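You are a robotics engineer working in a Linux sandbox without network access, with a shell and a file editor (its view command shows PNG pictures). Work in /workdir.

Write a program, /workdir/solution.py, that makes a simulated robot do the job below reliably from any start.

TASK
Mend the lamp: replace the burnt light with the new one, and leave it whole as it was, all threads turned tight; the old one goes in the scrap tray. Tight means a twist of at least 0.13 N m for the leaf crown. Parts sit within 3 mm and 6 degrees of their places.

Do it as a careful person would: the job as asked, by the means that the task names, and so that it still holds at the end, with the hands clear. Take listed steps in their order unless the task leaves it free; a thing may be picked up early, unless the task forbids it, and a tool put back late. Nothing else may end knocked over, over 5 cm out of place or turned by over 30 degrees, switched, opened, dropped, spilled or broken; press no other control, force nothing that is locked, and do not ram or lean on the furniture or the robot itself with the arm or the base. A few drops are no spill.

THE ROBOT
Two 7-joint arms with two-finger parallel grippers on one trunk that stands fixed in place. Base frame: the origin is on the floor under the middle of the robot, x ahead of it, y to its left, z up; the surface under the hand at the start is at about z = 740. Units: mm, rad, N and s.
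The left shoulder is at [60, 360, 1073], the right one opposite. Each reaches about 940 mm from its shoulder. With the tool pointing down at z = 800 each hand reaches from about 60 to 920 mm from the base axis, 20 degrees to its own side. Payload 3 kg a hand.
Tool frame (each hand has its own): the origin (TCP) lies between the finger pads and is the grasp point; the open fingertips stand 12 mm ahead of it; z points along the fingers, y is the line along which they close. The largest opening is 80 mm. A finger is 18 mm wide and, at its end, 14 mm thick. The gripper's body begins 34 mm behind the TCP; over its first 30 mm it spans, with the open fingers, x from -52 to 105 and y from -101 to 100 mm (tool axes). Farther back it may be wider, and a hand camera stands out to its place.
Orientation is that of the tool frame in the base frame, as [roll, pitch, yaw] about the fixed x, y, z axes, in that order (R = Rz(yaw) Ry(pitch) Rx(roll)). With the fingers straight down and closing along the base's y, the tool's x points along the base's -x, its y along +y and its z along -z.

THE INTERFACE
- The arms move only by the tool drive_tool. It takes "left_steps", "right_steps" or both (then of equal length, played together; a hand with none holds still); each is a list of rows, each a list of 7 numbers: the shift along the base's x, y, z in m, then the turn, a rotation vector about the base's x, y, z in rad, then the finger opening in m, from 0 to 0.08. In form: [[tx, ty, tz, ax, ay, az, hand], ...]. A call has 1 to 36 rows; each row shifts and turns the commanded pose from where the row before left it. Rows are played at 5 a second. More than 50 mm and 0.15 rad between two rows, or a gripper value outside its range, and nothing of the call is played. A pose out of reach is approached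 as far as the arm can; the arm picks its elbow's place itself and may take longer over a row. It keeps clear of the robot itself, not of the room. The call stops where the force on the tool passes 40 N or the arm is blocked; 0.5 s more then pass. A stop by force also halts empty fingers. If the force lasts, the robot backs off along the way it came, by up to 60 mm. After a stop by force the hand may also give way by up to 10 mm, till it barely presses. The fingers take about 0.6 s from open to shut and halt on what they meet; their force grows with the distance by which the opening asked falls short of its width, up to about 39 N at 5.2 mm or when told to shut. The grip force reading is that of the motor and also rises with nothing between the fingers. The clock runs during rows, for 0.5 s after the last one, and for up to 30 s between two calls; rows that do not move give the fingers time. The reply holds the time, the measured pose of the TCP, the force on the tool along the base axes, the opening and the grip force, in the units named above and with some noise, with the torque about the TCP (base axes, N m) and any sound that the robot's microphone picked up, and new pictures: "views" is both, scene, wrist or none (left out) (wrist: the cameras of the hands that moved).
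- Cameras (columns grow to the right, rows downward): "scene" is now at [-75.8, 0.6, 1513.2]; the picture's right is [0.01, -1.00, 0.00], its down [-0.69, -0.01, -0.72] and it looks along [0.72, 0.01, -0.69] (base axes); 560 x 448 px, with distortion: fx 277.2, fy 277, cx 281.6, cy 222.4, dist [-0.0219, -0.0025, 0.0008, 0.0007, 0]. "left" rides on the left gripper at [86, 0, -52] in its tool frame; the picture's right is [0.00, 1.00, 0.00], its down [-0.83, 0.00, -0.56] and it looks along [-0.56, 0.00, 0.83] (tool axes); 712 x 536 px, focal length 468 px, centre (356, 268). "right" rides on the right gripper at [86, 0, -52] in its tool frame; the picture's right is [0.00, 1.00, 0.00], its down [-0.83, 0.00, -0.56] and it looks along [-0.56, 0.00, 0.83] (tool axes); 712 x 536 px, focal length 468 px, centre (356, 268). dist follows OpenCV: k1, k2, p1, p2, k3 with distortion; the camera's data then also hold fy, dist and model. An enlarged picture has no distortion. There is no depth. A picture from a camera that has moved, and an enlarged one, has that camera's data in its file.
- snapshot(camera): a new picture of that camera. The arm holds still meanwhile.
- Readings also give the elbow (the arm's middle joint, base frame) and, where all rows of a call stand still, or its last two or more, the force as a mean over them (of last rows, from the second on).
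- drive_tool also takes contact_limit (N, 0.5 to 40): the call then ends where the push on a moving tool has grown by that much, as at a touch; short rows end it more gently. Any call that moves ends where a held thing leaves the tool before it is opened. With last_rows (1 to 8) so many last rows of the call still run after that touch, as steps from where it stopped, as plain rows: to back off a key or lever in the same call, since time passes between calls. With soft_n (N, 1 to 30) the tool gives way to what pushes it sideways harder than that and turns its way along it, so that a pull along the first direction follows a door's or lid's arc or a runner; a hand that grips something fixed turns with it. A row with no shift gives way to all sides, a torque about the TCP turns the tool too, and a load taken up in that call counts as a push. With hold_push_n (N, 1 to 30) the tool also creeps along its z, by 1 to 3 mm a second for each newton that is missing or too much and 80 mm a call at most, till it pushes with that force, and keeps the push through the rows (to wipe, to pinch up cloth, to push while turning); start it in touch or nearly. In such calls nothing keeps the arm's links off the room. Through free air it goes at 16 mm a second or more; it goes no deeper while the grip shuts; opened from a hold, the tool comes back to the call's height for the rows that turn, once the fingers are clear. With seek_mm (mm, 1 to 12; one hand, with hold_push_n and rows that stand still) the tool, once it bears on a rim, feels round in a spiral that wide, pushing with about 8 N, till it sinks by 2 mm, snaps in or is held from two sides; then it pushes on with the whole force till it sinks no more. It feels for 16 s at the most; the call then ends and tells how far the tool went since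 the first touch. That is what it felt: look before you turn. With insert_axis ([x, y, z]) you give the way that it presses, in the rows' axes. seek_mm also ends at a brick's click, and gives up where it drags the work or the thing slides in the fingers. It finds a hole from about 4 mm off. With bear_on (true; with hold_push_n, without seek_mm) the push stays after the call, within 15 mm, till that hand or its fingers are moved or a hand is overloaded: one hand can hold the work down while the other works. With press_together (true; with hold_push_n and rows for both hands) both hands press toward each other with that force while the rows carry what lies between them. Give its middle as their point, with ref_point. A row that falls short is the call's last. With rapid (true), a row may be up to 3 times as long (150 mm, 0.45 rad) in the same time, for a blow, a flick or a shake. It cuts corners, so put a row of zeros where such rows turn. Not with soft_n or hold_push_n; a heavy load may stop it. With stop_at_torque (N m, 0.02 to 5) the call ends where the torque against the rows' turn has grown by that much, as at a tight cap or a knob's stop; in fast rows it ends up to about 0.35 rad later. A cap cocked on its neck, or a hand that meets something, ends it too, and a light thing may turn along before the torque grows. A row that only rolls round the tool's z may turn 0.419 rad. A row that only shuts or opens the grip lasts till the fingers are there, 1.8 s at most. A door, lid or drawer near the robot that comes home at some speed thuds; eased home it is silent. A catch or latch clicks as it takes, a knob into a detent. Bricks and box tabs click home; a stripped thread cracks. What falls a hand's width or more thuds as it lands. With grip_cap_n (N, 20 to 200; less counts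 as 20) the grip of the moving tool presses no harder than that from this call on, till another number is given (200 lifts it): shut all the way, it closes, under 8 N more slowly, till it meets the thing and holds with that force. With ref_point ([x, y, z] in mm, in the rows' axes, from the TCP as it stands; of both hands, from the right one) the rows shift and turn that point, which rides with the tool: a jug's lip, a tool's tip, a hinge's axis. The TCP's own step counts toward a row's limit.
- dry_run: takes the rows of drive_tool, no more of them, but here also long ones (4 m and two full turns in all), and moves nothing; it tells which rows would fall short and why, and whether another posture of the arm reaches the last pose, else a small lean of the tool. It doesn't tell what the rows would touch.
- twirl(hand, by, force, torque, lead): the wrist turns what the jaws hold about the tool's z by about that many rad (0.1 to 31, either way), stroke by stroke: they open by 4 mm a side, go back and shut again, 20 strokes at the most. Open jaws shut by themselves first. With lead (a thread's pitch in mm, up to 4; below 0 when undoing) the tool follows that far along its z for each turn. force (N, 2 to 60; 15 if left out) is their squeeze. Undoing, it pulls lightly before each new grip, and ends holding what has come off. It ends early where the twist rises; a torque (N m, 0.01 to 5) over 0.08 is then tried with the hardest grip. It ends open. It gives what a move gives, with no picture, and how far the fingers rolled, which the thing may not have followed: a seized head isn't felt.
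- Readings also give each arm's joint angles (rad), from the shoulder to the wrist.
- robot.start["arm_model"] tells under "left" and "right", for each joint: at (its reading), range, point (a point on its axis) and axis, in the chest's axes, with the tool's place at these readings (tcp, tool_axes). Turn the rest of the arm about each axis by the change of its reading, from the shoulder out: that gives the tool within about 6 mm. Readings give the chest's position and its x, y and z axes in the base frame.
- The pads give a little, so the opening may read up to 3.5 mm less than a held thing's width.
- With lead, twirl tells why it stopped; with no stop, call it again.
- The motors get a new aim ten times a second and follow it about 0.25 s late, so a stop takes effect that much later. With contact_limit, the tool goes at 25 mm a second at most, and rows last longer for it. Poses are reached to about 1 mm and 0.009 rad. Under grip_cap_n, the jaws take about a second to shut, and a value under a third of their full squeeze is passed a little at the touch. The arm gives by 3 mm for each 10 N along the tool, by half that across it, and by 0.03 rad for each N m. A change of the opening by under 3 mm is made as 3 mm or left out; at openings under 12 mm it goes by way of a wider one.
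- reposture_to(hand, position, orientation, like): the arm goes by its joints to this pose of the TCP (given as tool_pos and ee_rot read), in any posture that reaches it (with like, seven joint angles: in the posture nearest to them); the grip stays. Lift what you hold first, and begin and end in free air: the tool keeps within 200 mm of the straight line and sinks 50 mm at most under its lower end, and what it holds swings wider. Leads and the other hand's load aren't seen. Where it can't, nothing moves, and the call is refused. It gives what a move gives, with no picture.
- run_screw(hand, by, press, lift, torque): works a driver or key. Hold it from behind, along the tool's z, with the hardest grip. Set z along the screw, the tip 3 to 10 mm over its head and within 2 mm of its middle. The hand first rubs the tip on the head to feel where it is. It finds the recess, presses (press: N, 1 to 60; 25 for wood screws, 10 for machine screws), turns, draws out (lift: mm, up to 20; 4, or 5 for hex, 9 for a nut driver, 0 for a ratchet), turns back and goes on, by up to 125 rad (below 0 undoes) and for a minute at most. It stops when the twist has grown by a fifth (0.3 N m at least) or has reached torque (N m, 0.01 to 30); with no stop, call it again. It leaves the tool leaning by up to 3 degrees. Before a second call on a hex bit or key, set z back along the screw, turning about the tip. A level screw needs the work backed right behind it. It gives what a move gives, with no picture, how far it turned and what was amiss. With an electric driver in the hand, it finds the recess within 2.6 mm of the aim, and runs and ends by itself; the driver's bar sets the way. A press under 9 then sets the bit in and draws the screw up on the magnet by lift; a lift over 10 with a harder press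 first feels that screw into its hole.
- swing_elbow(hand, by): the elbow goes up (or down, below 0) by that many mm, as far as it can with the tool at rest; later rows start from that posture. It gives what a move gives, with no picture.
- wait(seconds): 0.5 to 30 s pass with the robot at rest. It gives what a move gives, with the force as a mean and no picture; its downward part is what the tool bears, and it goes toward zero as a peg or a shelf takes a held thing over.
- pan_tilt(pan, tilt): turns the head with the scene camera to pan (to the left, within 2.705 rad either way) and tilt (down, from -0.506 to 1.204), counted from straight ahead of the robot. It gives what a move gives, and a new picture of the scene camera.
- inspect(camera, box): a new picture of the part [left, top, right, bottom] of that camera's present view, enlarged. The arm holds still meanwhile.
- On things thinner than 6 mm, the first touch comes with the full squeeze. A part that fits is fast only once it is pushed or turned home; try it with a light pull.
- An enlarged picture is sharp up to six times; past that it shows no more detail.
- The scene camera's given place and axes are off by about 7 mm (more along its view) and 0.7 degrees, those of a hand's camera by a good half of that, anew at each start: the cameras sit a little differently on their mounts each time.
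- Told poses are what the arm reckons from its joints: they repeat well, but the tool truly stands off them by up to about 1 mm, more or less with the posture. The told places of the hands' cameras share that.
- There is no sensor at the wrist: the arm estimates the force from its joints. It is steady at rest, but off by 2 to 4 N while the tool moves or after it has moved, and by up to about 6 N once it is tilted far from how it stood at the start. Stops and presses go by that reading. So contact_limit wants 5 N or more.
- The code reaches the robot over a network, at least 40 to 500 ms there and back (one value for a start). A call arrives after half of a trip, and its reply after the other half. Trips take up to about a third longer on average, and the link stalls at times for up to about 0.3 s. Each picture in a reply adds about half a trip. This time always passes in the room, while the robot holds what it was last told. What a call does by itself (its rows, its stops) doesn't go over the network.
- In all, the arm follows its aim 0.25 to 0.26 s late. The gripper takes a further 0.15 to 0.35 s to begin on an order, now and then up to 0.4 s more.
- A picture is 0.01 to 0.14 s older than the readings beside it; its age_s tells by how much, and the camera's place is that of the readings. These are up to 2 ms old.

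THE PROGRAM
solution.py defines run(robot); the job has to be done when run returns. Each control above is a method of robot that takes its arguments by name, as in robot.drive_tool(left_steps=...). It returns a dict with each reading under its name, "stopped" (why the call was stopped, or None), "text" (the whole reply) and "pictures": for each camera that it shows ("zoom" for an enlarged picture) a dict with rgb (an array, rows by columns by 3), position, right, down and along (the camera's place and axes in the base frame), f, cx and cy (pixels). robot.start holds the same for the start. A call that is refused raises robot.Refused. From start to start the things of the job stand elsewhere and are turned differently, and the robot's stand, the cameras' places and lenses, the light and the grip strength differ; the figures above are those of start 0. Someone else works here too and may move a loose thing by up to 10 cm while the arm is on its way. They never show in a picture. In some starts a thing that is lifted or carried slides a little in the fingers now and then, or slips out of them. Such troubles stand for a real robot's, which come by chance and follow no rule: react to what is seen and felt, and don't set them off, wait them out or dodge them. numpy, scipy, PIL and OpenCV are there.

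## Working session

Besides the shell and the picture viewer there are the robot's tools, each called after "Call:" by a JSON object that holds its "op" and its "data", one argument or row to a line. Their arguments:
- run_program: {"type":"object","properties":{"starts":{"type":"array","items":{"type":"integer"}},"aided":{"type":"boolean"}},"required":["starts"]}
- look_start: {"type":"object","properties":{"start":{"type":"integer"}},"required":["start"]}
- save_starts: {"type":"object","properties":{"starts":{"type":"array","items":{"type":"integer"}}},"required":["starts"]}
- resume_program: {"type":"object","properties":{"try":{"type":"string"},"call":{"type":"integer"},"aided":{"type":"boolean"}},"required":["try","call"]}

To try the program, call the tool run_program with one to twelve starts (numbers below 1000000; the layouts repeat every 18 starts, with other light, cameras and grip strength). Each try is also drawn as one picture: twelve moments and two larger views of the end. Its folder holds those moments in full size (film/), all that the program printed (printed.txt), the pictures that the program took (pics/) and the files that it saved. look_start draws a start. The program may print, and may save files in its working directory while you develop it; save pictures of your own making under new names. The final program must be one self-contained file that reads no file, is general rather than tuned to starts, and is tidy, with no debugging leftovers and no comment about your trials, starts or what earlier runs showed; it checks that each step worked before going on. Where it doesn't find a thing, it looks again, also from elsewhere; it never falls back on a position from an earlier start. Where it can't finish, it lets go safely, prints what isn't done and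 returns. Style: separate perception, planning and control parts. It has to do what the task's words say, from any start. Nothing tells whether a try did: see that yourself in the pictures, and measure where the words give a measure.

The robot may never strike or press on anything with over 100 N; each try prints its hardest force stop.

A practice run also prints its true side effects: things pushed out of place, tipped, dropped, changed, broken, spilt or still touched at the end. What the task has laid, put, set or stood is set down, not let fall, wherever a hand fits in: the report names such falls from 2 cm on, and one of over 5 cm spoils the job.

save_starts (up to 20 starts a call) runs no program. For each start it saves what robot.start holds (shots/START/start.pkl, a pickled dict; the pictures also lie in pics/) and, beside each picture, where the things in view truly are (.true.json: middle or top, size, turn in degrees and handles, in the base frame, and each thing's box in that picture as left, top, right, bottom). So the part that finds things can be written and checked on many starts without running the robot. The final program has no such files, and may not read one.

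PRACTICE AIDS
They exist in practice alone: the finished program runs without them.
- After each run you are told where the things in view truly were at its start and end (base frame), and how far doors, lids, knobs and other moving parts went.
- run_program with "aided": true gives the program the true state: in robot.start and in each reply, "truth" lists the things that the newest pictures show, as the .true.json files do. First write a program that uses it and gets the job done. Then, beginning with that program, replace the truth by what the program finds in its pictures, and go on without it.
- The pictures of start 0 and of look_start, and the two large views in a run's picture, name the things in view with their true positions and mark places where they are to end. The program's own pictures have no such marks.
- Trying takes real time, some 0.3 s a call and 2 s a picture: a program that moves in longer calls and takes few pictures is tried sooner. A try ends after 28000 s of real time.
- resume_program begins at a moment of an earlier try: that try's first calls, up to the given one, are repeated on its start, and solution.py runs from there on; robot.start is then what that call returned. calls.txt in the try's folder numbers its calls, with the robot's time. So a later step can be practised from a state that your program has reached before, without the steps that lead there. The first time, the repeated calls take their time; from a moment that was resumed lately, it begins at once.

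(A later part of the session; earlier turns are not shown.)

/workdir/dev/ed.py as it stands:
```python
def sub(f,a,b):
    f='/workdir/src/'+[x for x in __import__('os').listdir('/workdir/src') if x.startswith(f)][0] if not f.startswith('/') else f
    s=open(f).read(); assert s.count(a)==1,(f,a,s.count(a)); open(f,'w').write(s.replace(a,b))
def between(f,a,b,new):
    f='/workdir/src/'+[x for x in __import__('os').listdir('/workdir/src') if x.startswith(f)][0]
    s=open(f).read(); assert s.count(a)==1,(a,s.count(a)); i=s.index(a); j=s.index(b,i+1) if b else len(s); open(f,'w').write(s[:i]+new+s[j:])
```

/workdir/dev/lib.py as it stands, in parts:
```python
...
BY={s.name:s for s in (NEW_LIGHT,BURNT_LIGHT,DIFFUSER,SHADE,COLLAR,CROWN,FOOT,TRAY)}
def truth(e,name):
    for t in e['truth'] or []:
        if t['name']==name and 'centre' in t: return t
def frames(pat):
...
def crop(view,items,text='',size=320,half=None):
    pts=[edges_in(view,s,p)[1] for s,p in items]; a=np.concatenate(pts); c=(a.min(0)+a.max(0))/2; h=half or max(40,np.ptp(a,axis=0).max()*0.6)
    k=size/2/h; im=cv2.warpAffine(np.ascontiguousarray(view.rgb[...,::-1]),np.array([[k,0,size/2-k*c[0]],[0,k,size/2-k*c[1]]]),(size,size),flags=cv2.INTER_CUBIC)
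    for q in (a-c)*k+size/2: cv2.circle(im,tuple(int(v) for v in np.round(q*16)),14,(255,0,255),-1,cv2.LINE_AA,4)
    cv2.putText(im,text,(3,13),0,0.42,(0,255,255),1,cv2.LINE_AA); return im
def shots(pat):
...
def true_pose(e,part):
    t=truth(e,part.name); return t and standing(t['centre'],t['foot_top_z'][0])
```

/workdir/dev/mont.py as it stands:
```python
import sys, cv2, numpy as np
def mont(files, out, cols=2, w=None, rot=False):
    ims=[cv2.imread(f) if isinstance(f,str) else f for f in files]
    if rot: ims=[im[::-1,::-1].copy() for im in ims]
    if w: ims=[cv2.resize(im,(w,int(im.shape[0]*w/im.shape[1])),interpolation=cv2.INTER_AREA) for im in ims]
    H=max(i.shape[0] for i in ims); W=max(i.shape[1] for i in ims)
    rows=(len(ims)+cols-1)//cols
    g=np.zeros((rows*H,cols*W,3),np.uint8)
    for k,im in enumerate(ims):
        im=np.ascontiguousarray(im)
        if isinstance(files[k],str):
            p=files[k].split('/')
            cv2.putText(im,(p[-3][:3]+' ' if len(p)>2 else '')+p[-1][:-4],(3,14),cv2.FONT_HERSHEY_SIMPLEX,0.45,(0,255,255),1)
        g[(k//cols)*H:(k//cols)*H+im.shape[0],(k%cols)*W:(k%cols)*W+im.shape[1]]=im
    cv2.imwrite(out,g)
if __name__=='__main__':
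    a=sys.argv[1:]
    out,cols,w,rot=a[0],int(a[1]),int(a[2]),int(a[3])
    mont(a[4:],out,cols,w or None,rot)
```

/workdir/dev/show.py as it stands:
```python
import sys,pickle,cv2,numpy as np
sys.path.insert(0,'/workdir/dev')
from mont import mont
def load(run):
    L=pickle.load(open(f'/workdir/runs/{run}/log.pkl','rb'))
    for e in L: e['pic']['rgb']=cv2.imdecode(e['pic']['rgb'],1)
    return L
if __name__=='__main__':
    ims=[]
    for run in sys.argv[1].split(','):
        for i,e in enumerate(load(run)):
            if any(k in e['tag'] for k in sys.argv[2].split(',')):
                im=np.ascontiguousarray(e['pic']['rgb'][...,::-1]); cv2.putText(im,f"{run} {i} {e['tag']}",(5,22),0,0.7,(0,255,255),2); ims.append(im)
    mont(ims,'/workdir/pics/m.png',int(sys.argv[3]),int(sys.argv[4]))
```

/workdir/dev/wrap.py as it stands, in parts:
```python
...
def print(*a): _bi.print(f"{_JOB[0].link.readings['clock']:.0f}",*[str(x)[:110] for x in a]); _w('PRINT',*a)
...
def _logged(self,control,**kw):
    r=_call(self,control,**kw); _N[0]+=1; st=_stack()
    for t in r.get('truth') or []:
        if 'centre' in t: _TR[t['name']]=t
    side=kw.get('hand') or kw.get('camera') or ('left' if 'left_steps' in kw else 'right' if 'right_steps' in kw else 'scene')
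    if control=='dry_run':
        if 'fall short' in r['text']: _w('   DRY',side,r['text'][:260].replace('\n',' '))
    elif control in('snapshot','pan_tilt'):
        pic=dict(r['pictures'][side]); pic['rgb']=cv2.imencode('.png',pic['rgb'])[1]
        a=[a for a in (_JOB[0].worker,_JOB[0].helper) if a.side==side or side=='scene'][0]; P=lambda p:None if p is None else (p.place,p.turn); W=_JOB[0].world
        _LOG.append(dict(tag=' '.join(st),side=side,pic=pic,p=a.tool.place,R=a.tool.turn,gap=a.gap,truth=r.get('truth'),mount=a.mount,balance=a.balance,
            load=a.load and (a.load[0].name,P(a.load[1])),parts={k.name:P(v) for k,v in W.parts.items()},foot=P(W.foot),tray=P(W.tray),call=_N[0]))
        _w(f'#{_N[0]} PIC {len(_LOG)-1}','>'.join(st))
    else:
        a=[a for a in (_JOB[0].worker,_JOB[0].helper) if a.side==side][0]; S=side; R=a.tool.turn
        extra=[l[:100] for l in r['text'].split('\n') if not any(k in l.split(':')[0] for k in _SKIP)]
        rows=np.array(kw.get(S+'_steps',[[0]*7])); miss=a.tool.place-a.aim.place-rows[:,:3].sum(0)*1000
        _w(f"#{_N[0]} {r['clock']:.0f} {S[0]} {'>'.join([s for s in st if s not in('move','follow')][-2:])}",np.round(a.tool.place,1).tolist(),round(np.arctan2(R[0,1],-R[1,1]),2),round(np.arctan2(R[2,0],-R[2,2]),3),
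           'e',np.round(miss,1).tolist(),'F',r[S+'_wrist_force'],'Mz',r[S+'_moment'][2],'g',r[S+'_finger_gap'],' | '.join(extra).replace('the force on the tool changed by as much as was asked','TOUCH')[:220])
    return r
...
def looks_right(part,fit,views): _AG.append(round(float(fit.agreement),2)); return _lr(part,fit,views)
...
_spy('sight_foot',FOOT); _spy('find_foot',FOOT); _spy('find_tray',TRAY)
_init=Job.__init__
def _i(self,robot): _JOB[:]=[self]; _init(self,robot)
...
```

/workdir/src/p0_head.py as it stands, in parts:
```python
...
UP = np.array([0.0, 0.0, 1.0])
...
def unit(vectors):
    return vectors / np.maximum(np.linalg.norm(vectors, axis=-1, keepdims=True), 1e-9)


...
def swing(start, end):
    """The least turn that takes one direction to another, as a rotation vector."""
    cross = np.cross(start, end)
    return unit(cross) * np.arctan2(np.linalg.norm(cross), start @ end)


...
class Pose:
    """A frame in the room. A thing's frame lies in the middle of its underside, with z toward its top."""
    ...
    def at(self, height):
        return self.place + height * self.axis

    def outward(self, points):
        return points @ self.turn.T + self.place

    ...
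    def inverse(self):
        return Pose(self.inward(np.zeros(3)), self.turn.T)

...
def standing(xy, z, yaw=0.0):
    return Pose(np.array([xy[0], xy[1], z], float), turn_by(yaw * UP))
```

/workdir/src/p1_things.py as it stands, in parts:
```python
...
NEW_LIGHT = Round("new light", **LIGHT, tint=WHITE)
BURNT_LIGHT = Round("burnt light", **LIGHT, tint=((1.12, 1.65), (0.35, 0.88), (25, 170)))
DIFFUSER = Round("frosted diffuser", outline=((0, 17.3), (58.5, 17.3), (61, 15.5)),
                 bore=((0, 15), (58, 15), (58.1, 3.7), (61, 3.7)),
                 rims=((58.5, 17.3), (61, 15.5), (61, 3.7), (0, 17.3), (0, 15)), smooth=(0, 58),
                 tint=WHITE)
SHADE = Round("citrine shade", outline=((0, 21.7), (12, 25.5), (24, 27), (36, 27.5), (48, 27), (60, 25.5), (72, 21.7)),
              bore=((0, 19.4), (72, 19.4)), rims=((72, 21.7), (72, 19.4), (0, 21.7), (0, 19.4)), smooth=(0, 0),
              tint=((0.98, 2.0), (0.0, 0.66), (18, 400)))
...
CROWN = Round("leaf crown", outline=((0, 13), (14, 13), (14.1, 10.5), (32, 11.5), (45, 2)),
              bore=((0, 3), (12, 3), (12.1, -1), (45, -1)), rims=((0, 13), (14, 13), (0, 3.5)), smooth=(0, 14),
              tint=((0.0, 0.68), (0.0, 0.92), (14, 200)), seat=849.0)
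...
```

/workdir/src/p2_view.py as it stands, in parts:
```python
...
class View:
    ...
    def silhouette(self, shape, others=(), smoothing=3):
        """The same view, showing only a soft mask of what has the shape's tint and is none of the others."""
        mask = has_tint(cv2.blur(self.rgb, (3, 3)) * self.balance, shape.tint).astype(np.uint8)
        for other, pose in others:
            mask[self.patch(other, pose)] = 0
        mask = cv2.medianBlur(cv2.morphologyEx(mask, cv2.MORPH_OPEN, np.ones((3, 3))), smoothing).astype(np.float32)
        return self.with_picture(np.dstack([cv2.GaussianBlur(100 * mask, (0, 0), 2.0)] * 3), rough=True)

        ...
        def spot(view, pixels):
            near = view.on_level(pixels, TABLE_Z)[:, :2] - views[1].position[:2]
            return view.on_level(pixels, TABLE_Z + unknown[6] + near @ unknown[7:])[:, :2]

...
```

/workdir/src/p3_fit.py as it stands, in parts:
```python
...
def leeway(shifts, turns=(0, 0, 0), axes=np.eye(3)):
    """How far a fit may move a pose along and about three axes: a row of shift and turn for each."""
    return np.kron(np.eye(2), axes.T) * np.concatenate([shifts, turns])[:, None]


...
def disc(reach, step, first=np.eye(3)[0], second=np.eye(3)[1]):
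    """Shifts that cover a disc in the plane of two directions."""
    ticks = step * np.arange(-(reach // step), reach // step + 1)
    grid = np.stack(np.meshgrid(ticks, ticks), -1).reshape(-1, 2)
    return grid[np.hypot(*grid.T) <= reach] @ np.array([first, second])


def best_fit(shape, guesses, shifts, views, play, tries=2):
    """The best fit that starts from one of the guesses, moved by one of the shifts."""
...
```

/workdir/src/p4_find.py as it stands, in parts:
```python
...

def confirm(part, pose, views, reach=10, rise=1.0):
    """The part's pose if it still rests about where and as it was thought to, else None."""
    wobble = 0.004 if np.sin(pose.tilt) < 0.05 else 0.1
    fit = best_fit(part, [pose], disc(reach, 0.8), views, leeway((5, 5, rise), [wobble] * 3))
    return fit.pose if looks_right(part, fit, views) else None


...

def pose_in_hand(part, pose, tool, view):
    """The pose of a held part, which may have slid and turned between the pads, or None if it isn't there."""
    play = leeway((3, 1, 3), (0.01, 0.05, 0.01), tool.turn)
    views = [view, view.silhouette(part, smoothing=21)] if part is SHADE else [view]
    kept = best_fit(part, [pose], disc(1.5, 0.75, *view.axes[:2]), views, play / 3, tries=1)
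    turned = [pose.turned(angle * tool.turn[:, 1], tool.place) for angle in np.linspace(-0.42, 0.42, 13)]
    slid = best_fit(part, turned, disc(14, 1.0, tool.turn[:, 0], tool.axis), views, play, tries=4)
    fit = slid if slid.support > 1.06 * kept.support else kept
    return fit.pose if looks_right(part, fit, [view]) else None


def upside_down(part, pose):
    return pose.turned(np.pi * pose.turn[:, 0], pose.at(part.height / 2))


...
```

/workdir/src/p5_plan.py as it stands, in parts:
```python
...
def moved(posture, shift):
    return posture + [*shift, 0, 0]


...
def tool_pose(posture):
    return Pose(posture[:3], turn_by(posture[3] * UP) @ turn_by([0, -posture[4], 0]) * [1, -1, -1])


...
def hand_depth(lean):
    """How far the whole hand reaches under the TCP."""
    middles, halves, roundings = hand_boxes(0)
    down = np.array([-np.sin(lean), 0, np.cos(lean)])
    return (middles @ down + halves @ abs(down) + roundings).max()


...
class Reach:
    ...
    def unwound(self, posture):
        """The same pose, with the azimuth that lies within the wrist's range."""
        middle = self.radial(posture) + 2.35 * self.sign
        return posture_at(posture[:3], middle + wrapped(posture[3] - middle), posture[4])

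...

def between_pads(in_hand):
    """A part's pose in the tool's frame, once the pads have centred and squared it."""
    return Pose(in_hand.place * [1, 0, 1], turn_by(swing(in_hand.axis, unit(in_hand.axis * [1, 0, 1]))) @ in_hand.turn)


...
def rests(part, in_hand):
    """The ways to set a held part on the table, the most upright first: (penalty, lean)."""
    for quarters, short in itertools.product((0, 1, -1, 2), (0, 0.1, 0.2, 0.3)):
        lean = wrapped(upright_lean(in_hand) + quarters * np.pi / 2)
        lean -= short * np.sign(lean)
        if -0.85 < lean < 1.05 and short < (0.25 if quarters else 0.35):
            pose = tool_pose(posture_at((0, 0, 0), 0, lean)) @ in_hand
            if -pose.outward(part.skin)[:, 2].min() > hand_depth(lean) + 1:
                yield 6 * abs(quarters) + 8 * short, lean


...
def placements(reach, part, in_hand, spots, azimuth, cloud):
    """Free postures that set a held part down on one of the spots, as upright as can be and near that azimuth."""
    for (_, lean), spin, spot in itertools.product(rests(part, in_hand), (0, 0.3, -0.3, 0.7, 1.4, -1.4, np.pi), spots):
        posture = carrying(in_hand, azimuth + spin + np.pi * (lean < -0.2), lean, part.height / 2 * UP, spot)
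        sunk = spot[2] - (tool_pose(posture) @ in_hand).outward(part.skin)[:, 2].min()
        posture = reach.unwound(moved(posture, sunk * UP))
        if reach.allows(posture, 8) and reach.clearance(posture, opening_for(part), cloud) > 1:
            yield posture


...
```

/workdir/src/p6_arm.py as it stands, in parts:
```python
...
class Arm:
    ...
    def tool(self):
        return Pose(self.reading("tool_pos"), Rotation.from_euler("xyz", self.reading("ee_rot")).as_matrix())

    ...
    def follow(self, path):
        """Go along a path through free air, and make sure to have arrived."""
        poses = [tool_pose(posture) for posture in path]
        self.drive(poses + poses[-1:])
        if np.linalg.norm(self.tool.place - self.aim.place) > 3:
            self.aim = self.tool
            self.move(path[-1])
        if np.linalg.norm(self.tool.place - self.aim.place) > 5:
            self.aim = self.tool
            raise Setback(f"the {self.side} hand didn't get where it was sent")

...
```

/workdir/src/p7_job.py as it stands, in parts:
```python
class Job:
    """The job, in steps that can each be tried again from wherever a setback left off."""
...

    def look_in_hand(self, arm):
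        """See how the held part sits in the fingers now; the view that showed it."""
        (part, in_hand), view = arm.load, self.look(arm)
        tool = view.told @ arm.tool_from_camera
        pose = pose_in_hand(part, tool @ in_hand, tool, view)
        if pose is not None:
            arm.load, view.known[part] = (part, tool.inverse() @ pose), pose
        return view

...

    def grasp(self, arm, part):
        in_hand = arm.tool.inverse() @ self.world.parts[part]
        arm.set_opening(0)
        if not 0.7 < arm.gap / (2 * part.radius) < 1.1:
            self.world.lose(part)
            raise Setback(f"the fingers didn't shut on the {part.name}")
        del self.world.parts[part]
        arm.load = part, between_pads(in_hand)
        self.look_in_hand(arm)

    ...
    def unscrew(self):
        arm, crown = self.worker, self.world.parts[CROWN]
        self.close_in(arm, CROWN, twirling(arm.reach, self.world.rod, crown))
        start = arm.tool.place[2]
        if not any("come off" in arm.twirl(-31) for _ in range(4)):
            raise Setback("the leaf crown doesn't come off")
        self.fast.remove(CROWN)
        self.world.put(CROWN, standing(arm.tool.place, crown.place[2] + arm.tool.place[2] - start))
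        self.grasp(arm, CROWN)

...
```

```bash
cd /workdir; cat > dev/lg.sh <<'E'
#!/bin/bash
# lg.sh run pattern before after [max]
grep -m${5:-1} -B$3 -A$4 -- "$2" /workdir/runs/$1/log.txt | sed 's/, /,/g; s/stopped in row/row/; s/ (left hand)//; s/; the commanded.*//; s/^ *//' | cut -c1-${W:-165}
E
chmod +x dev/lg.sh; dev/lg.sh 010_start1 "left hand finds no" 5 3; echo; dev/lg.sh 010_start1 "right hand finds no" 8 0; echo;  dev/lg.sh 010_start1 "met something" 6 0; echo; dev/lg.sh 010_start5 "no room" 8 60 | grep -v PIC
```

```text
#72 244 l carry>lift [633.6,10.6,856.8] -0.54 0.192 e [-1.1,0.3,0.4] F [1.9,0.4,-1.5] Mz -0.08 g 42.1 
#73 246 l lift>feel [633.2,10.2,893.7] -0.54 0.192 e [-1.5,-0.1,1.0] F [0.7,1.0,-3.0] Mz -0.15 g 42.1 
#74 PIC 16 take_off>park>carry>lift>look_in_hand>look
SEE pose_in_hand brass collar [633.7,10.0,873.2] tilt 0.8  ERR [-0.4,-1.0] z 873.0 tilt 0 ag [0.69] 0.3s
SEE sight_foot lamp foot [633.9,10.3,740.0] tilt 0.0  ERR [-1.1,-0.7] z 740.0 tilt 0 ag [] 0.1s
PRINT setback: the left hand finds no free way
#76 250 l carry>travel [536.2,-123.8,801.9] -0.55 0.189 e [-1.6,0.1,1.1] F [1.3,-0.6,-2.8] Mz -0.08 g 42.1 
#77 PIC 17 take_off>park>carry>look_in_hand>look
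SEE pose_in_hand brass collar [536.3,-123.7,781.1] tilt 0.0  ERR [-0.7,-0.7] z 781.0 tilt 1 ag [0.75] 0.3s

#144 350 l close_in>centre [635.6,12.1,785.6] -2.05 0.723 e [-2.1,-2.0,0.4] F [-2.2,1.2,-1.8] Mz 0.06 g 46.4 
#145 352 l close_in>centre [636.7,13.1,785.7] -2.05 0.723 e [-1.4,-1.4,0.5] F [-2.5,2.6,-1.4] Mz 0.11 g 46.4 
#146 353 l grasp>set_opening [636.5,13.1,785.7] -2.05 0.724 e [-1.6,-1.4,0.5] F [-3.2,2.3,-1.0] Mz 0.07 g 26.6 
#147 PIC 30 scrap>pick>pull_light>grasp>look_in_hand>look
SEE pose_in_hand burnt light [635.2,10.6,766.3] tilt 3.6  ERR [-1.0,0.2] z 768.0 tilt 0 ag [0.47] 0.3s
#148 355 l pick>pull_light [635.8,12.7,785.6] -2.05 0.723 e [-0.5,-0.1,0.4] F [-0.1,4.3,-1.2] Mz 0.05 g 26.6 
#149 356 l release>ease [635.7,12.7,785.6] -2.05 0.723 e [-0.6,-0.1,0.0] F [0.2,4.1,-1.4] Mz 0.03 g 26.6 
#150 357 l release>set_opening [634.7,11.1,785.8] -2.05 0.723 e [-1.6,-1.7,0.2] F [-2.3,3.8,-1.6] Mz 0.23 g 45.6 
PRINT setback: the right hand finds no free way

#198 436 l close_in>set_opening [634.9,11.1,917.0] -2.05 0.721 e [-1.4,-1.7,2.0] F [-2.5,2.7,-3.7] Mz 0.11 g 46.3 
#200 438 l close_in>travel [634.5,10.9,885.3] -2.05 0.722 e [-1.8,-1.9,1.3] F [-0.6,2.2,-2.0] Mz 0.05 g 46.3 
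#201 PIC 37 scrap>pick>pull_light>close_in>confirm>look
SEE confirm burnt light [634.0,9.1,766.8] tilt 1.1  ERR [-1.0,0.1] z 768.0 tilt 0 ag [0.64] 0.1s
#202 439 l pull_light>close_in [634.5,10.9,885.5] -2.05 0.721 e [-1.8,-1.9,1.5] F [-0.8,2.2,-1.7] Mz 0.05 g 46.3 
#203 443 l close_in>feel [634.8,11.4,787.9] -2.05 0.723 e [-1.5,-1.4,2.7] F [-2.2,2.6,-1.8] Mz 0.06 g 46.3 
PRINT setback: the hand met something on its way to the burnt light

SEE pose_in_hand leaf crown [736.1,107.8,868.5] tilt 2.7  ERR [7.8,-1.8] z 856.0 tilt 9 ag [0.56] 0.3s
#469 818 l put_on>thread [728.7,110.0,878.2] -0.34 0.178 e [0.9,-0.3,-0.1] F [-0.4,-0.6,-0.8] Mz -0.22 g 26.4 
#470 819 l put_on>thread [730.9,111.0,877.8] -0.34 0.167 e [1.3,-0.1,-0.6] F [0.1,-0.4,-0.2] Mz -0.18 g 26.4 
#471 820 l thread>feel [731.0,110.7,875.1] -0.34 0.167 e [1.4,-0.4,21.0] F [0.1,0.4,1.0] Mz -0.13 g 26.4 row 4: TOUCH
#472 821 l thread>feel [731.0,110.8,875.1] -0.34 0.167 e [1.4,-0.3,21.0] F [0.6,0.8,1.4] Mz -0.13 g 26.4 row 3: TOUCH
SEE pose_in_hand leaf crown [738.3,108.3,868.1] tilt 2.6  ERR [8.1,-2.5] z 856.0 tilt 8 ag [0.52] 0.2s
#474 823 l put_on>thread [731.0,110.7,878.1] -0.34 0.167 e [1.4,-0.4,0.0] F [-0.2,0.1,-0.4] Mz -0.22 g 26.4 
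PRINT setback: there is no room to set the leaf crown down
#475 824 l put_on>thread [729.6,111.7,875.1] -0.35 0.173 e [2.1,-1.1,3.2] F [1.5,-1.7,5.6] Mz -0.03 g 26.4 
#476 825 l thread>feel [729.3,111.9,875.1] -0.34 0.168 e [1.8,-0.9,21.2] F [0.2,0.5,0.7] Mz -0.03 g 26.4 row 3: TOUCH
SEE pose_in_hand leaf crown [736.5,109.5,868.1] tilt 2.7  ERR [7.3,-2.2] z 856.0 tilt 8 ag [0.56] 0.2s
#478 827 l put_on>thread [728.6,112.7,881.5] -0.34 0.168 e [1.1,-0.1,3.4] F [0.6,-0.1,-1.1] Mz -0.16 g 26.4 
#479 828 l put_on>thread [728.6,112.7,881.3] -0.34 0.168 e [1.1,-0.1,3.1] F [0.7,-0.1,-1.1] Mz -0.17 g 26.4 
#480 829 l thread>feel [728.2,112.5,874.9] -0.34 0.168 e [0.7,-0.3,21.0] F [-0.1,-0.5,1.5] Mz 0.08 g 26.4 row 5: TOUCH
#481 830 l thread>feel [728.2,112.5,874.9] -0.34 0.168 e [0.7,-0.3,21.0] F [0.1,-0.3,1.3] Mz 0.06 g 26.4 row 3: TOUCH
SEE pose_in_hand leaf crown [735.2,110.2,867.7] tilt 2.9  ERR [7.1,-2.5] z 856.0 tilt 8 ag [0.52] 0.2s
#483 831 l put_on>thread [728.6,112.5,877.8] -0.34 0.168 e [1.1,-0.3,-0.1] F [0.3,-0.9,0.4] Mz -0.06 g 26.4 
#484 832 l put_on>thread [730.5,112.4,877.5] -0.34 0.168 e [1.4,-0.3,-0.5] F [-0.4,-0.1,0.9] Mz -0.01 g 26.4 
#485 834 l thread>feel [730.4,112.3,875.0] -0.34 0.168 e [1.3,-0.4,20.9] F [0.4,0.3,1.5] Mz -0.09 g 26.3 row 4: TOUCH
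#486 835 l thread>feel [730.5,112.3,875.0] -0.34 0.168 e [1.4,-0.4,20.9] F [0.5,0.0,1.6] Mz -0.06 g 26.3 row 3: TOUCH
SEE pose_in_hand leaf crown [737.7,109.9,868.0] tilt 3.1  ERR [7.4,-2.8] z 856.0 tilt 8 ag [0.55] 0.2s
#488 836 l put_on>thread [730.6,112.2,877.8] -0.34 0.168 e [1.5,-0.5,-0.2] F [-0.1,0.3,0.3] Mz -0.2 g 26.3 
#489 837 l put_on>thread [729.6,113.7,878.8] -0.35 0.16 e [1.1,-0.2,0.7] F [0.2,0.6,0.3] Mz -0.13 g 26.3 
#490 838 l thread>feel [729.7,113.3,875.1] -0.35 0.16 e [1.2,-0.6,21.0] F [-0.4,0.1,0.9] Mz 0.09 g 26.3 row 3: TOUCH
#491 839 l thread>feel [729.6,113.4,875.1] -0.35 0.159 e [1.1,-0.5,21.0] F [-0.3,0.2,0.7] Mz 0.1 g 26.3 row 3: TOUCH
SEE pose_in_hand leaf crown [736.6,111.2,867.8] tilt 3.1  ERR [7.6,-2.5] z 856.0 tilt 8 ag [0.56] 0.2s
#493 840 l put_on>thread [729.4,113.4,878.1] -0.35 0.159 e [0.9,-0.5,0.0] F [-0.7,0.2,-1.0] Mz -0.13 g 26.3 
#494 841 l put_on>thread [728.6,113.4,877.2] -0.34 0.168 e [1.4,-0.4,-0.9] F [-0.6,0.2,-0.2] Mz -0.08 g 26.3 
#495 843 l thread>feel [728.5,113.1,874.7] -0.34 0.168 e [1.3,-0.7,20.6] F [-0.2,0.6,1.0] Mz -0.05 g 26.3 row 4: TOUCH
#496 844 l thread>feel [728.4,113.1,874.7] -0.34 0.168 e [1.2,-0.7,20.6] F [0.1,0.5,0.7] Mz -0.04 g 26.3 row 3: TOUCH
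SEE pose_in_hand leaf crown [735.4,110.8,867.8] tilt 3.3  ERR [7.3,-2.8] z 856.0 tilt 8 ag [0.53] 0.2s
#498 845 l put_on>thread [728.5,113.5,877.6] -0.34 0.168 e [1.3,-0.3,-0.1] F [-0.6,-0.1,-0.9] Mz -0.12 g 26.3 
#499 846 l put_on>thread [727.3,112.3,877.2] -0.34 0.168 e [0.8,-0.4,-0.6] F [0.3,0.1,-0.8] Mz -0.14 g 26.3 
#500 847 l thread>feel [727.4,112.1,874.7] -0.34 0.168 e [0.9,-0.6,20.7] F [0.4,-0.7,1.3] Mz -0.01 g 26.3 row 3: TOUCH
#501 848 l thread>feel [727.3,112.2,874.7] -0.34 0.168 e [0.8,-0.5,20.7] F [0.3,-0.4,1.2] Mz 0.0 g 26.3 row 3: TOUCH
SEE pose_in_hand leaf crown [734.4,109.9,867.8] tilt 3.4  ERR [7.2,-2.8] z 856.0 tilt 8 ag [0.54] 0.3s
#503 850 l put_on>thread [727.3,112.2,877.5] -0.34 0.168 e [0.8,-0.5,-0.2] F [0.5,-1.2,-0.5] Mz -0.11 g 26.3 
#504 850 l put_on>thread [728.2,111.0,877.1] -0.34 0.168 e [1.0,-0.6,-0.7] F [-0.5,-1.4,-0.3] Mz -0.04 g 26.3 
#505 852 l thread>feel [728.1,110.9,874.7] -0.34 0.168 e [0.9,-0.7,20.8] F [-1.1,-1.1,1.3] Mz 0.0 g 26.3 row 3: TOUCH
#506 853 l thread>feel [728.1,110.9,874.7] -0.34 0.168 e [0.9,-0.7,20.8] F [-0.9,-1.2,0.7] Mz -0.01 g 26.3 row 3: TOUCH
SEE pose_in_hand leaf crown [735.1,108.3,867.8] tilt 3.5  ERR [7.9,-2.3] z 856.0 tilt 8 ag [0.54] 0.3s
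#508 854 l put_on>thread [728.2,111.2,877.8] -0.34 0.168 e [1.0,-0.4,0.1] F [-0.4,-0.5,0.0] Mz -0.11 g 26.3 
#509 855 l put_on>thread [729.3,111.0,877.2] -0.34 0.168 e [0.7,-0.6,-0.6] F [-0.5,-0.9,-0.4] Mz -0.03 g 26.3 
#510 856 l thread>feel [729.2,111.0,874.7] -0.34 0.168 e [0.6,-0.6,20.8] F [-0.1,-1.0,0.4] Mz -0.02 g 26.3 row 4: TOUCH
#511 858 l thread>feel [729.1,111.0,874.7] -0.34 0.168 e [0.5,-0.6,20.8] F [-0.6,-1.0,0.8] Mz -0.07 g 26.3 row 3: TOUCH
SEE pose_in_hand leaf crown [736.2,108.8,867.7] tilt 3.7  ERR [8.0,-1.8] z 856.0 tilt 8 ag [0.54] 0.2s
#513 859 l put_on>thread [730.1,111.0,878.0] -0.34 0.168 e [1.5,-0.6,0.3] F [-0.5,-0.7,-0.5] Mz -0.22 g 26.3 
#514 860 l put_on>thread [731.8,112.1,877.4] -0.34 0.166 e [1.1,-0.6,-0.4] F [-0.8,-0.8,-1.0] Mz -0.12 g 26.3 
#515 861 l thread>feel [732.9,111.1,870.1] -0.35 0.166 e [2.2,-1.6,16.2] F [2.6,-2.9,-0.2] Mz 0.04 g 26.2 row 5: TOUCH
#516 862 l thread>feel [732.8,111.2,870.1] -0.35 0.168 e [2.1,-1.5,16.2] F [4.5,-3.2,-0.2] Mz 0.02 g 26.2 row 3: TOUCH
SEE pose_in_hand leaf crown [739.5,109.0,862.0] tilt 3.8  ERR [6.3,-1.6] z 852.0 tilt 7 ag [0.58] 0.3s
#518 864 l put_on>thread [731.4,112.3,872.8] -0.34 0.168 e [0.7,-0.4,-0.3] F [1.3,-1.3,-1.1] Mz -0.09 g 26.2 
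#519 864 l put_on>thread [731.5,112.4,872.9] -0.35 0.161 e [1.2,-1.9,-0.3] F [3.3,-5.2,-1.9] Mz -0.08 g 26.2 
#520 866 l thread>feel [731.7,111.8,869.6] -0.35 0.161 e [1.4,-2.5,14.6] F [2.1,-3.8,-0.5] Mz 0.08 g 25.7 row 4: TOUCH
#521 867 l thread>feel [731.7,111.8,869.6] -0.35 0.161 e [1.4,-2.5,14.6] F [2.5,-4.2,-0.9] Mz 0.09 g 25.7 row 3: TOUCH
SEE pose_in_hand leaf crown [738.4,109.8,861.0] tilt 3.9  ERR [5.4,-1.7] z 852.0 tilt 6 ag [0.55] 0.3s
#523 868 l put_on>thread [731.6,112.6,872.2] -0.35 0.162 e [1.3,-1.7,-0.4] F [1.5,-5.4,-1.5] Mz -0.15 g 25.7 
#524 869 l put_on>thread [731.1,112.9,872.5] -0.35 0.166 e [2.4,-2.2,-0.1] F [4.9,-6.6,-1.1] Mz -0.17 g 25.7 
```

```bash
cd /workdir; grep -B1 "SEE.*crown" runs/010_start5/log.txt | grep -v "^--" | paste - - | sed 's/, /,/g; s/  */ /g; s/>look_in_hand>look//; s/leaf crown//' | cut -c1-190 | sed -n '1,10p;$p'; cat > dev/t_cr.py <<'E'
from lib import *
ims=[]
for e in shots('010_start5'):
    if e['load'] and e['load'][0] is CROWN and len(ims)<8 and (e['i']>40 or 'grasp' in e['tag']):
        v=e['view']; p=pose_in_hand(CROWN,e['tool']@e['load'][1],e['tool'],v)
        ims.append(crop(v,[(CROWN,p)],str(e['i']),size=400)); ims.append(crop(v,[(CROWN,true_pose(e,CROWN))],'true',size=400))
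mont(ims[:8],'pics/m.png',4)
E
python dev/t_cr.py
```

```text
#33 PIC 9 take_off>pick>unscrew>close_in>confirm>look	 SEE confirm  [734.5,110.2,848.7] tilt 0.1 ERR [-0.5,0.2] z 849.0 tilt 0 ag [0.55] 0.1s
#41 PIC 10 take_off>pick>unscrew>grasp	 SEE pose_in_hand  [734.8,111.4,858.2] tilt 2.1 ERR [-0.1,0.6] z 858.0 tilt 0 ag [0.68] 0.3s
#44 PIC 11 take_off>park>carry>lift	 SEE pose_in_hand  [736.0,110.3,871.9] tilt 1.0 ERR [-0.1,0.2] z 871.0 tilt 2 ag [0.65] 0.3s
#47 PIC 12 take_off>park>carry	 SEE pose_in_hand  [658.6,259.7,780.0] tilt 1.3 ERR [0.7,0.7] z 779.0 tilt 2 ag [0.64] 0.2s
#55 PIC 13 take_off>park>set_down>confirm>look	 SEE confirm  [658.7,259.0,740.0] tilt 1.2 ERR [0.7,1.0] z 740.0 tilt 0 ag [0.35] 0.1s
#378 PIC 71 screw_on>put_on>thread>fetch>pick>close_in>confirm>look	 SEE confirm  [658.0,258.8,739.7] tilt 1.2 ERR [-0.0,0.8] z 740.0 tilt 0 ag [0.42] 0.1s
#385 PIC 72 screw_on>put_on>thread>fetch>pick>grasp	 SEE pose_in_hand  [657.7,259.2,740.1] tilt 1.4 ERR [-0.1,0.0] z 740.0 tilt 0 ag [0.34] 0.2s
#389 PIC 73 screw_on>put_on>thread	 SEE pose_in_hand  [734.1,110.4,871.3] tilt 1.6 ERR [-2.2,0.5] z 873.0 tilt 1 ag [0.6] 0.2s
#393 PIC 74 screw_on>put_on>thread	 SEE pose_in_hand  [737.3,109.3,858.4] tilt 1.8 ERR [-1.1,0.5] z 859.0 tilt 1 ag [0.54] 0.3s
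#398 PIC 75 screw_on>put_on>thread	 SEE pose_in_hand  [742.8,107.3,866.6] tilt 7.4 ERR [7.5,-2.7] z 859.0 tilt 0 ag [0.53] 0.3s
 SEE sight_foot lamp foot [734.7,109.5,740.0] tilt 0.0 ERR [-0.3,-0.5] z 740.0 tilt 0 ag [] 0.1s	 SEE find_on_rod  [734.7,110.3,849.0] tilt 0.0 ERR [-0.3,0.3] z 849.0 tilt 0 ag [0.8] 0.0s
```

View /workdir/pics/m.png

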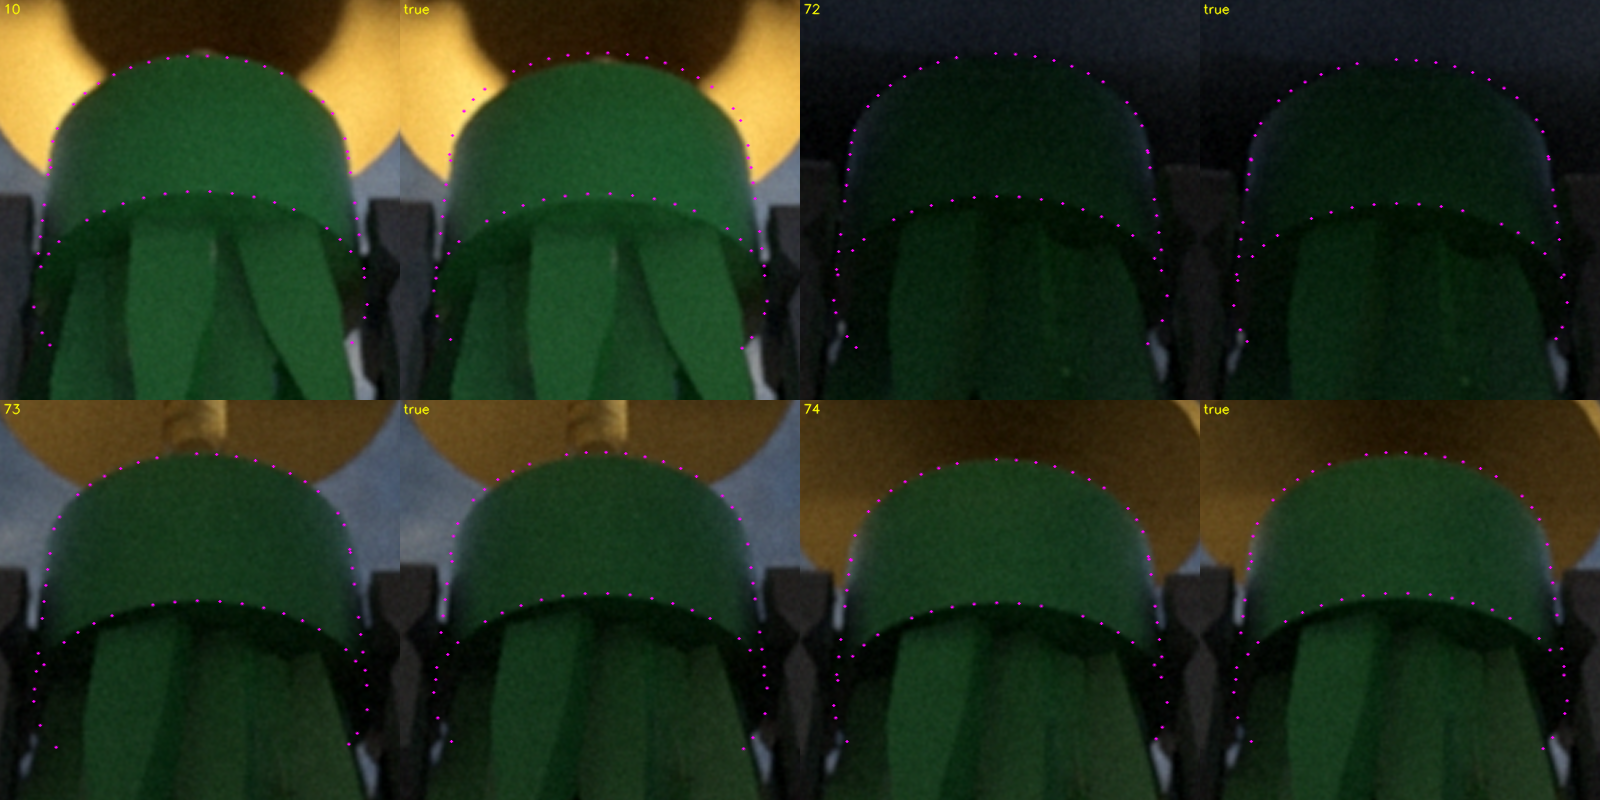

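```bash
cd /workdir; cat dev/slides.py; python dev/slides.py 2>&1 | tail -30 | cut -c1-170; cat dev/t_hand.py
```

```text
import sys,glob,pickle,numpy as np
for f in sorted(glob.glob(f'runs/{sys.argv[1]}*/log.pkl')):
    L=pickle.load(open(f,'rb')); ref=None; out=[]
    for e in L:
        k,_,name=e['tag'].partition(' ')
        t=[t for t in e['truth'] or [] if t['name']==name and 'centre' in t]
        if not t: continue
        rel=e['R'].T@(np.array(t[0]['centre'])-e['p'])
        if k in('shut','off'): ref=rel if e['gap']>20 else None
        elif k in('lifted','carried','over') and ref is not None:
            if np.linalg.norm(rel-ref)>1.8 or t[0]['tilt']>2: out.append((e['tag'],(e['R']@(rel-ref)).round().tolist(),t[0]['tilt'],e['gap']))
    print(f.split('/')[1],out)
Traceback (most recent call last):
  File "/workdir/dev/slides.py", line 2, in <module>
    for f in sorted(glob.glob(f'runs/{sys.argv[1]}*/log.pkl')):
                                      ~~~~~~~~^^^
IndexError: list index out of range
from lib import *
import collections
R=collections.defaultdict(list); bad=[]; ref=None
for e in frames('009*'):
    k,_,name=e['tag'].partition(' '); v=e['view']; tool=Pose(e['p'],e['R'])
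    if name not in BY: continue
    t=truth(e,name); s=BY[name]
    if k in('shut','off'):
        ref=None
        if t and e['gap']>20:
            g=standing(t['centre'],t['centre'][2]-s.height/2); p=confirm(s,g,[v],4)
            if p is None: print('unconfirmed',e['run'],e['tag'])
            ref=tool.inverse()@(p or g)
    if k not in('lifted','carried','over') or ref is None or not t or e['gap']<20: continue
    t0=time.time(); p=pose_in_hand(s,tool@ref,tool,v)
    if p is None: print('none',e['run'],e['i'],e['tag']); continue
    d=p.at(s.height/2)-t['centre']; ty=np.degrees(swing(UP,p.axis)@e['R'][:,1]); dt=np.degrees(p.tilt)-t['tilt']
    R[name].append([*d,dt,ty if t['tilt']==0 else 0])
    bad.append((np.linalg.norm(d)/2+abs(dt)/2,crop(v,[(s,p)],f"{e['run'][9:]}:{e['i']} {d.round(1)} {np.degrees(p.tilt):.1f}/{t['tilt']}",240)))
for k in sorted(R): a=np.array(R[k]); print(k,len(a),'mean',a.mean(0),'sd',a.std(0))
print(time.time()-t0)
bad.sort(key=lambda b:-b[0]); mont([b[1] for b in bad[:12]],'pics/m.png',6)
```

```bash
cd /workdir; python dev/slides.py 00 | grep -v "\[\]$" | sed 's/\.0//g; s/, /,/g' | cut -c1-420
```

```text
008_start0 [('carried brass collar',[0,-1,-4],6,41.6)]
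008_start6 [('carried brass collar',[1,-1,-3],2,41.9),('carried frosted diffuser',[-2,-0,-1],1,33.8)]
008_start7 [('lifted brass collar',[-0,-1,-2],0,41.8),('carried brass collar',[0,-1,-3],0,41.8)]
009_start0 [('carried brass collar',[0,0,-4],5,41.6)]
009_start1 [('carried leaf crown',[1,1,-0],1,27),('carried frosted diffuser',[-0,0,-5],1,33.2)]
009_start10 [('carried brass collar',[0,1,-4],4,41.7),('carried frosted diffuser',[0,-1,-2],0,33.4),('carried burnt light',[106,59,-75],0,0)]
009_start2 [('carried brass collar',[1,0,-3],3,41.7)]
009_start3 [('carried brass collar',[1,-1,-2],7,42.6)]
009_start4 [('carried brass collar',[-0,0,-3],4,41.6),('carried citrine shade',[-5,0,-3],25,54),('lifted frosted diffuser',[16,165,-135],5,0)]
009_start5 [('carried brass collar',[-1,0,-4],5,41.7),('carried frosted diffuser',[16,-33,-23],90,0)]
009_start6 [('carried brass collar',[-1,0,-3],5,41.9)]
009_start8 [('carried brass collar',[0,0,-8],4,41.1),('carried burnt light',[-1,-1,-4],1,26),('over frosted diffuser',[-0,-1,-4],1,33.2),('lifted brass collar',[-1,0,-2],0,41.7),('over brass collar',[-1,0,-2],0,41.7)]
009_start9 [('carried leaf crown',[-2,-0,-0],1,26.7),('carried brass collar',[2,-2,-2],6,42)]
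```

```bash
cd /workdir/dev && python - <<'E'
from ed import *
between('p4','def pose_in_hand(','def upside_down','''def pose_in_hand(part, pose, tool, view, resting):
    """The pose of a held part, or None if it isn't there.

    One picture tells little of depth, so the plainest story that fits it is taken: a part that still rests has
    at most been pushed sideways, and a lifted one has stayed put, or else has slid down and turned between the pads.
    """
    across = unit(np.cross(tool.turn[:, 1], UP))
    play = partial(leeway, axes=np.stack([across, tool.turn[:, 1], UP], 1))
    views = [view, view.silhouette(part, smoothing=21)] if part is SHADE else [view]
    turned = [pose.turned(angle * tool.turn[:, 1], tool.place) for angle in np.linspace(-0.48, 0.48, 17)]
    put = play((1, 0.3, 0.1), (0.002,) * 3) if resting else play((0.1, 0.3, 0.7), (0.003, 0.006, 0.003))
    stories = [(1.0, [pose], np.zeros((1, 3)), put),
               (1.1, turned, np.arange(-14, 8, 0.5)[:, None] * UP, play((0.2, 0.5, 3), (0.01, 0.04, 0.01))),
               (1.5, turned, disc(14, 1.0, across, UP), play((3, 1, 3), (0.01, 0.05, 0.01)))]
    fits = [(best_fit(part, guesses, shifts, views, give, min(len(guesses), 4)), doubt) for doubt, guesses, shifts, give in stories]
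    fit, _ = max(fits, key=lambda entry: entry[0].support / entry[1] - 10 * entry[1])
    return fit.pose if looks_right(part, fit, [view]) else None


''')
sub('p4','reach=10, rise=1.0):','reach=10):')
sub('p4','leeway((5, 5, rise), [wobble] * 3)','leeway((5, 5, 0.3 if level else 1), [0.004 if level else 0.1] * 3)')
sub('p4','wobble = 0.004 if np.sin(pose.tilt) < 0.05 else 0.1','level = np.sin(pose.tilt) < 0.05')
sub('p7','def look_in_hand(self, arm):','def look_in_hand(self, arm, resting=False):')
sub('p7','tool @ in_hand, tool, view)','tool @ in_hand, tool, view, resting)')
sub('p7','''between_pads(in_hand)
        self.look_in_hand(arm)''','''between_pads(in_hand)
        self.look_in_hand(arm, resting)''')
sub('p7','def grasp(self, arm, part):','def grasp(self, arm, part, resting=True):')
sub('p7','self.grasp(arm, CROWN)','self.grasp(arm, CROWN, resting=False)')
sub('p5','''    """The ways to set a held part on the table, the most upright first: (penalty, lean)."""
    for quarters, short in itertools.product((0, 1, -1, 2), (0, 0.1, 0.2, 0.3)):''','''    """The ways to set a held part on the table, the most upright and gentle first: (penalty, lean)."""
    for fall, quarters, short in itertools.product((0, 8), (0, 1, -1, 2), (0, 0.1, 0.2, 0.3)):''')
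sub('p5','''hand_depth(lean) + 1:
                yield 6 * abs(quarters) + 8 * short, lean''','''hand_depth(lean) + 1 - fall:
                yield 6 * abs(quarters) + 8 * short + 2 * fall, lean''')
sub('p5','''        sunk = spot[2] - (tool_pose(posture) @ in_hand).outward(part.skin)[:, 2].min()
        posture = reach.unwound(moved(posture, sunk * UP))''','''        lowest = min((tool_pose(posture) @ in_hand).outward(part.skin)[:, 2].min(), posture[2] - hand_depth(lean) - 1.1)
        posture = reach.unwound(moved(posture, (spot[2] - lowest) * UP))''')
sub('p6','''self.aim.place) > 3:
''','''self.aim.place) > 2:
''')
sub('/workdir/dev/wrap.py','_init=Job.__init__','''_routes=routes; _NR=[0]
def routes(reach,start,goal,gap,cloud,load):
    yield from _routes(reach,start,goal,gap,cloud,load)
    _NR[0]+=1; _pickle.dump((reach.sign,start,goal,gap,cloud,load and (load[0].name,load[1].place,load[1].turn)),open(f'noway{_NR[0]}.pkl','wb'))
_init=Job.__init__''')
sub('/workdir/dev/wrap.py',"' | '.join(extra)","(str(r[S+'_joint angles'])+str(r[S+'_elbow']) if 'reach' in r['text'] or 'blocked' in r['text'] else '')+' | '.join(extra)")
sub('/workdir/dev/wrap.py',"l[:100] for l","l[:100+100*('reach' in l)] for l")
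sub('/workdir/dev/wrap.py',"[:220])","[:300])")
E
cd ..; cat > dev/t_hand.py <<'E'
from lib import *
import collections
R=collections.defaultdict(list); bad=[]; ref=None
for e in frames('009*'):
    k,_,name=e['tag'].partition(' '); v=e['view']; tool=Pose(e['p'],e['R'])
    if name not in BY: continue
    t=truth(e,name); s=BY[name]
    if k in('shut','off'):
        ref=None
        if t and e['gap']>20:
            g=true_pose(e,s); p=pose_in_hand(s,g,tool,v,k=='shut')
            if p is None: print('unconfirmed',e['run'],e['tag'])
            else: R['~'+name].append([*(p.place-g.place),np.degrees(p.tilt),0])
            ref=tool.inverse()@(p or g)
    if k not in('lifted','carried','over') or ref is None or not t or e['gap']<20: continue
    t0=time.time(); p=pose_in_hand(s,tool@ref,tool,v,False)
    if p is None: print('none',e['run'],e['i'],e['tag']); continue
    ref=tool.inverse()@p
    d=p.at(s.height/2)-t['centre']; ty=np.degrees(swing(UP,p.axis)@e['R'][:,1]); dt=np.degrees(p.tilt)-t['tilt']
    R[name].append([*d,dt,ty if t['tilt']==0 else 0])
    bad.append((np.linalg.norm(d)/2+abs(dt)/2,f"{name} {e['run'][9:]}:{e['i']} {d.round(1)} {np.degrees(p.tilt):.1f}/{t['tilt']}"))
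for k in sorted(R): a=np.array(R[k]); print(k,len(a),'mean',a.mean(0),'sd',a.std(0))
print(time.time()-t0)
bad.sort(key=lambda b:-b[0]); print(*[b[1] for b in bad[:10]],sep='\n')
E
python dev/t_hand.py & 
cat > dev/t_sh2.py <<'E'
from lib import *
for e in shots('010_start[0135]'):
    if e['load'] and e['load'][0] is SHADE and 'lift look_in_hand' in e['tag']:
        v=e['view']; t=truth(e,SHADE.name); tp=true_pose(e,SHADE)
        p=pose_in_hand(SHADE,tp,e['tool'],v,False); v.known={SHADE:p}; rod=standing(e['foot'].place,768)
        L=NEW_LIGHT if e['i']>40 else BURNT_LIGHT
        s=f"{e['run']} {e['i']} {p.at(36)-t['centre']} {np.degrees(p.tilt):.1f} {t['tilt']}"
        for S in (DIFFUSER,L):
            f=best_fit(S,[rod],disc(2.2,.7),[v],leeway((.5,.5,.2))); s+=f" | {f.agreement:.2f} {f.support:.0f} {looks_right(S,f,[v])}"
        print(s,truth(e,DIFFUSER.name) and truth(e,DIFFUSER.name)['foot_top_z'])
E
python dev/t_sh2.py; wait
```

```text
010_start0 21 [ 1.57 -0.5   1.24] 2.4 2 | 0.21 1 False | 0.14 -8 False [809.0, 878.0]
010_start0 24 [ 0.4  -0.62 -1.2 ] 1.9 2 | 0.58 40 True | 0.19 -2 False [768.0, 829.0]
010_start1 21 [-0.04 -0.38 -0.73] 0.8 1 | 0.58 38 True | 0.14 -8 False [768.0, 829.0]
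010_start3 21 [0.3  0.65 0.3 ] 0.5 0 | 0.57 39 True | 0.21 2 False [768.0, 829.0]
010_start3 74 [ 0.49  0.14 -0.52] 1.8 0 | 0.61 16 True | 0.80 43 True [864.0, 926.0]
010_start3 94 [0.04 0.01 0.5 ] 1.1 0 | 0.54 30 True | 0.30 12 False [768.0, 829.0]
010_start3 114 [0.19 0.33 1.28] 0.5 0 | 0.54 22 True | 0.34 13 False [768.0, 829.0]
010_start3 139 [0.43 0.7  0.34] 0.6 0 | 0.33 10 False | -0.01 -19 False [808.0, 874.0]
010_start3 159 [ 0.59  0.85 -0.19] 0.3 0 | 0.49 24 True | 0.24 5 False [768.0, 829.0]
010_start3 180 [0.71 0.71 0.8 ] 0.9 0 | 0.48 20 True | 0.33 14 False [768.0, 829.0]
010_start5 21 [ 0.02 -0.16  0.32] 0.7 0 | 0.52 33 True | 0.23 4 False [768.0, 829.0]
010_start5 64 [-0.12 -0.48 -0.19] 0.8 2 | 0.49 14 True | 0.28 7 False [808.0, 872.0]
none 009_start7 12 carried leaf crown
brass collar 44 mean [-0.18  0.13 -0.14 -0.13  0.28] sd [0.55 0.75 0.69 1.38 0.29]
burnt light 4 mean [ 0.08  0.43 -0.75 -0.23  0.  ] sd [0.23 0.6  0.39 0.46 0.12]
citrine shade 44 mean [ 1.23 -0.65  3.68  1.66  1.44] sd [0.47 0.65 3.75 1.   0.97]
frosted diffuser 39 mean [ 0.04 -0.02  0.08  0.09  0.04] sd [0.38 0.71 0.56 0.23 0.12]
leaf crown 43 mean [ 0.07  0.29  0.21  1.11 -0.87] sd [0.73 0.64 0.79 0.96 0.91]
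new light 8 mean [ 0.15  0.71 -0.4   0.02  0.02] sd [0.27 0.55 0.41 0.3  0.17]
~brass collar 22 mean [-0.15  0.14 -0.01  0.03  0.  ] sd [0.45 0.71 0.04 0.01 0.  ]
~burnt light 2 mean [-0.21 -0.05 -0.04  0.01  0.  ] sd [0.24 0.49 0.01 0.   0.  ]
~citrine shade 22 mean [ 2.48 -1.38  4.84  2.44  0.  ] sd [0.97 0.86 4.39 0.97 0.  ]
~frosted diffuser 20 mean [-0.07 -0.02  0.01  0.07  0.  ] sd [0.34 0.64 0.05 0.04 0.  ]
~leaf crown 22 mean [0.08 0.52 0.36 0.98 0.  ] sd [0.51 0.52 0.81 1.22 0.  ]
~new light 4 mean [ 0.08  0.56 -0.03  0.01  0.  ] sd [0.19 0.46 0.05 0.01 0.  ]
0.3017401695251465
citrine shade 4:24 [ 0.9  0.7 13.4] 22.7/25
citrine shade 5:23 [ 1.4 -0.2 10.2] 3.5/0
citrine shade 2:61 [ 1.4 -0.9 10.6] 3.1/0
citrine shade 1:60 [ 1.6 -1.4  9. ] 3.3/0
citrine shade 1:61 [ 0.5 -0.9  8.1] 3.3/0
citrine shade 4:23 [ 1.1 -0.5  9.2] 1.0/0
citrine shade 5:24 [ 1.  -0.2  9. ] 1.2/0
citrine shade 0:24 [ 2.1 -0.7  8.2] 1.1/0
citrine shade 0:61 [ 1.6 -1.3  8.2] 1.2/1
citrine shade 0:62 [ 2.2 -0.9  7.1] 0.6/0
```

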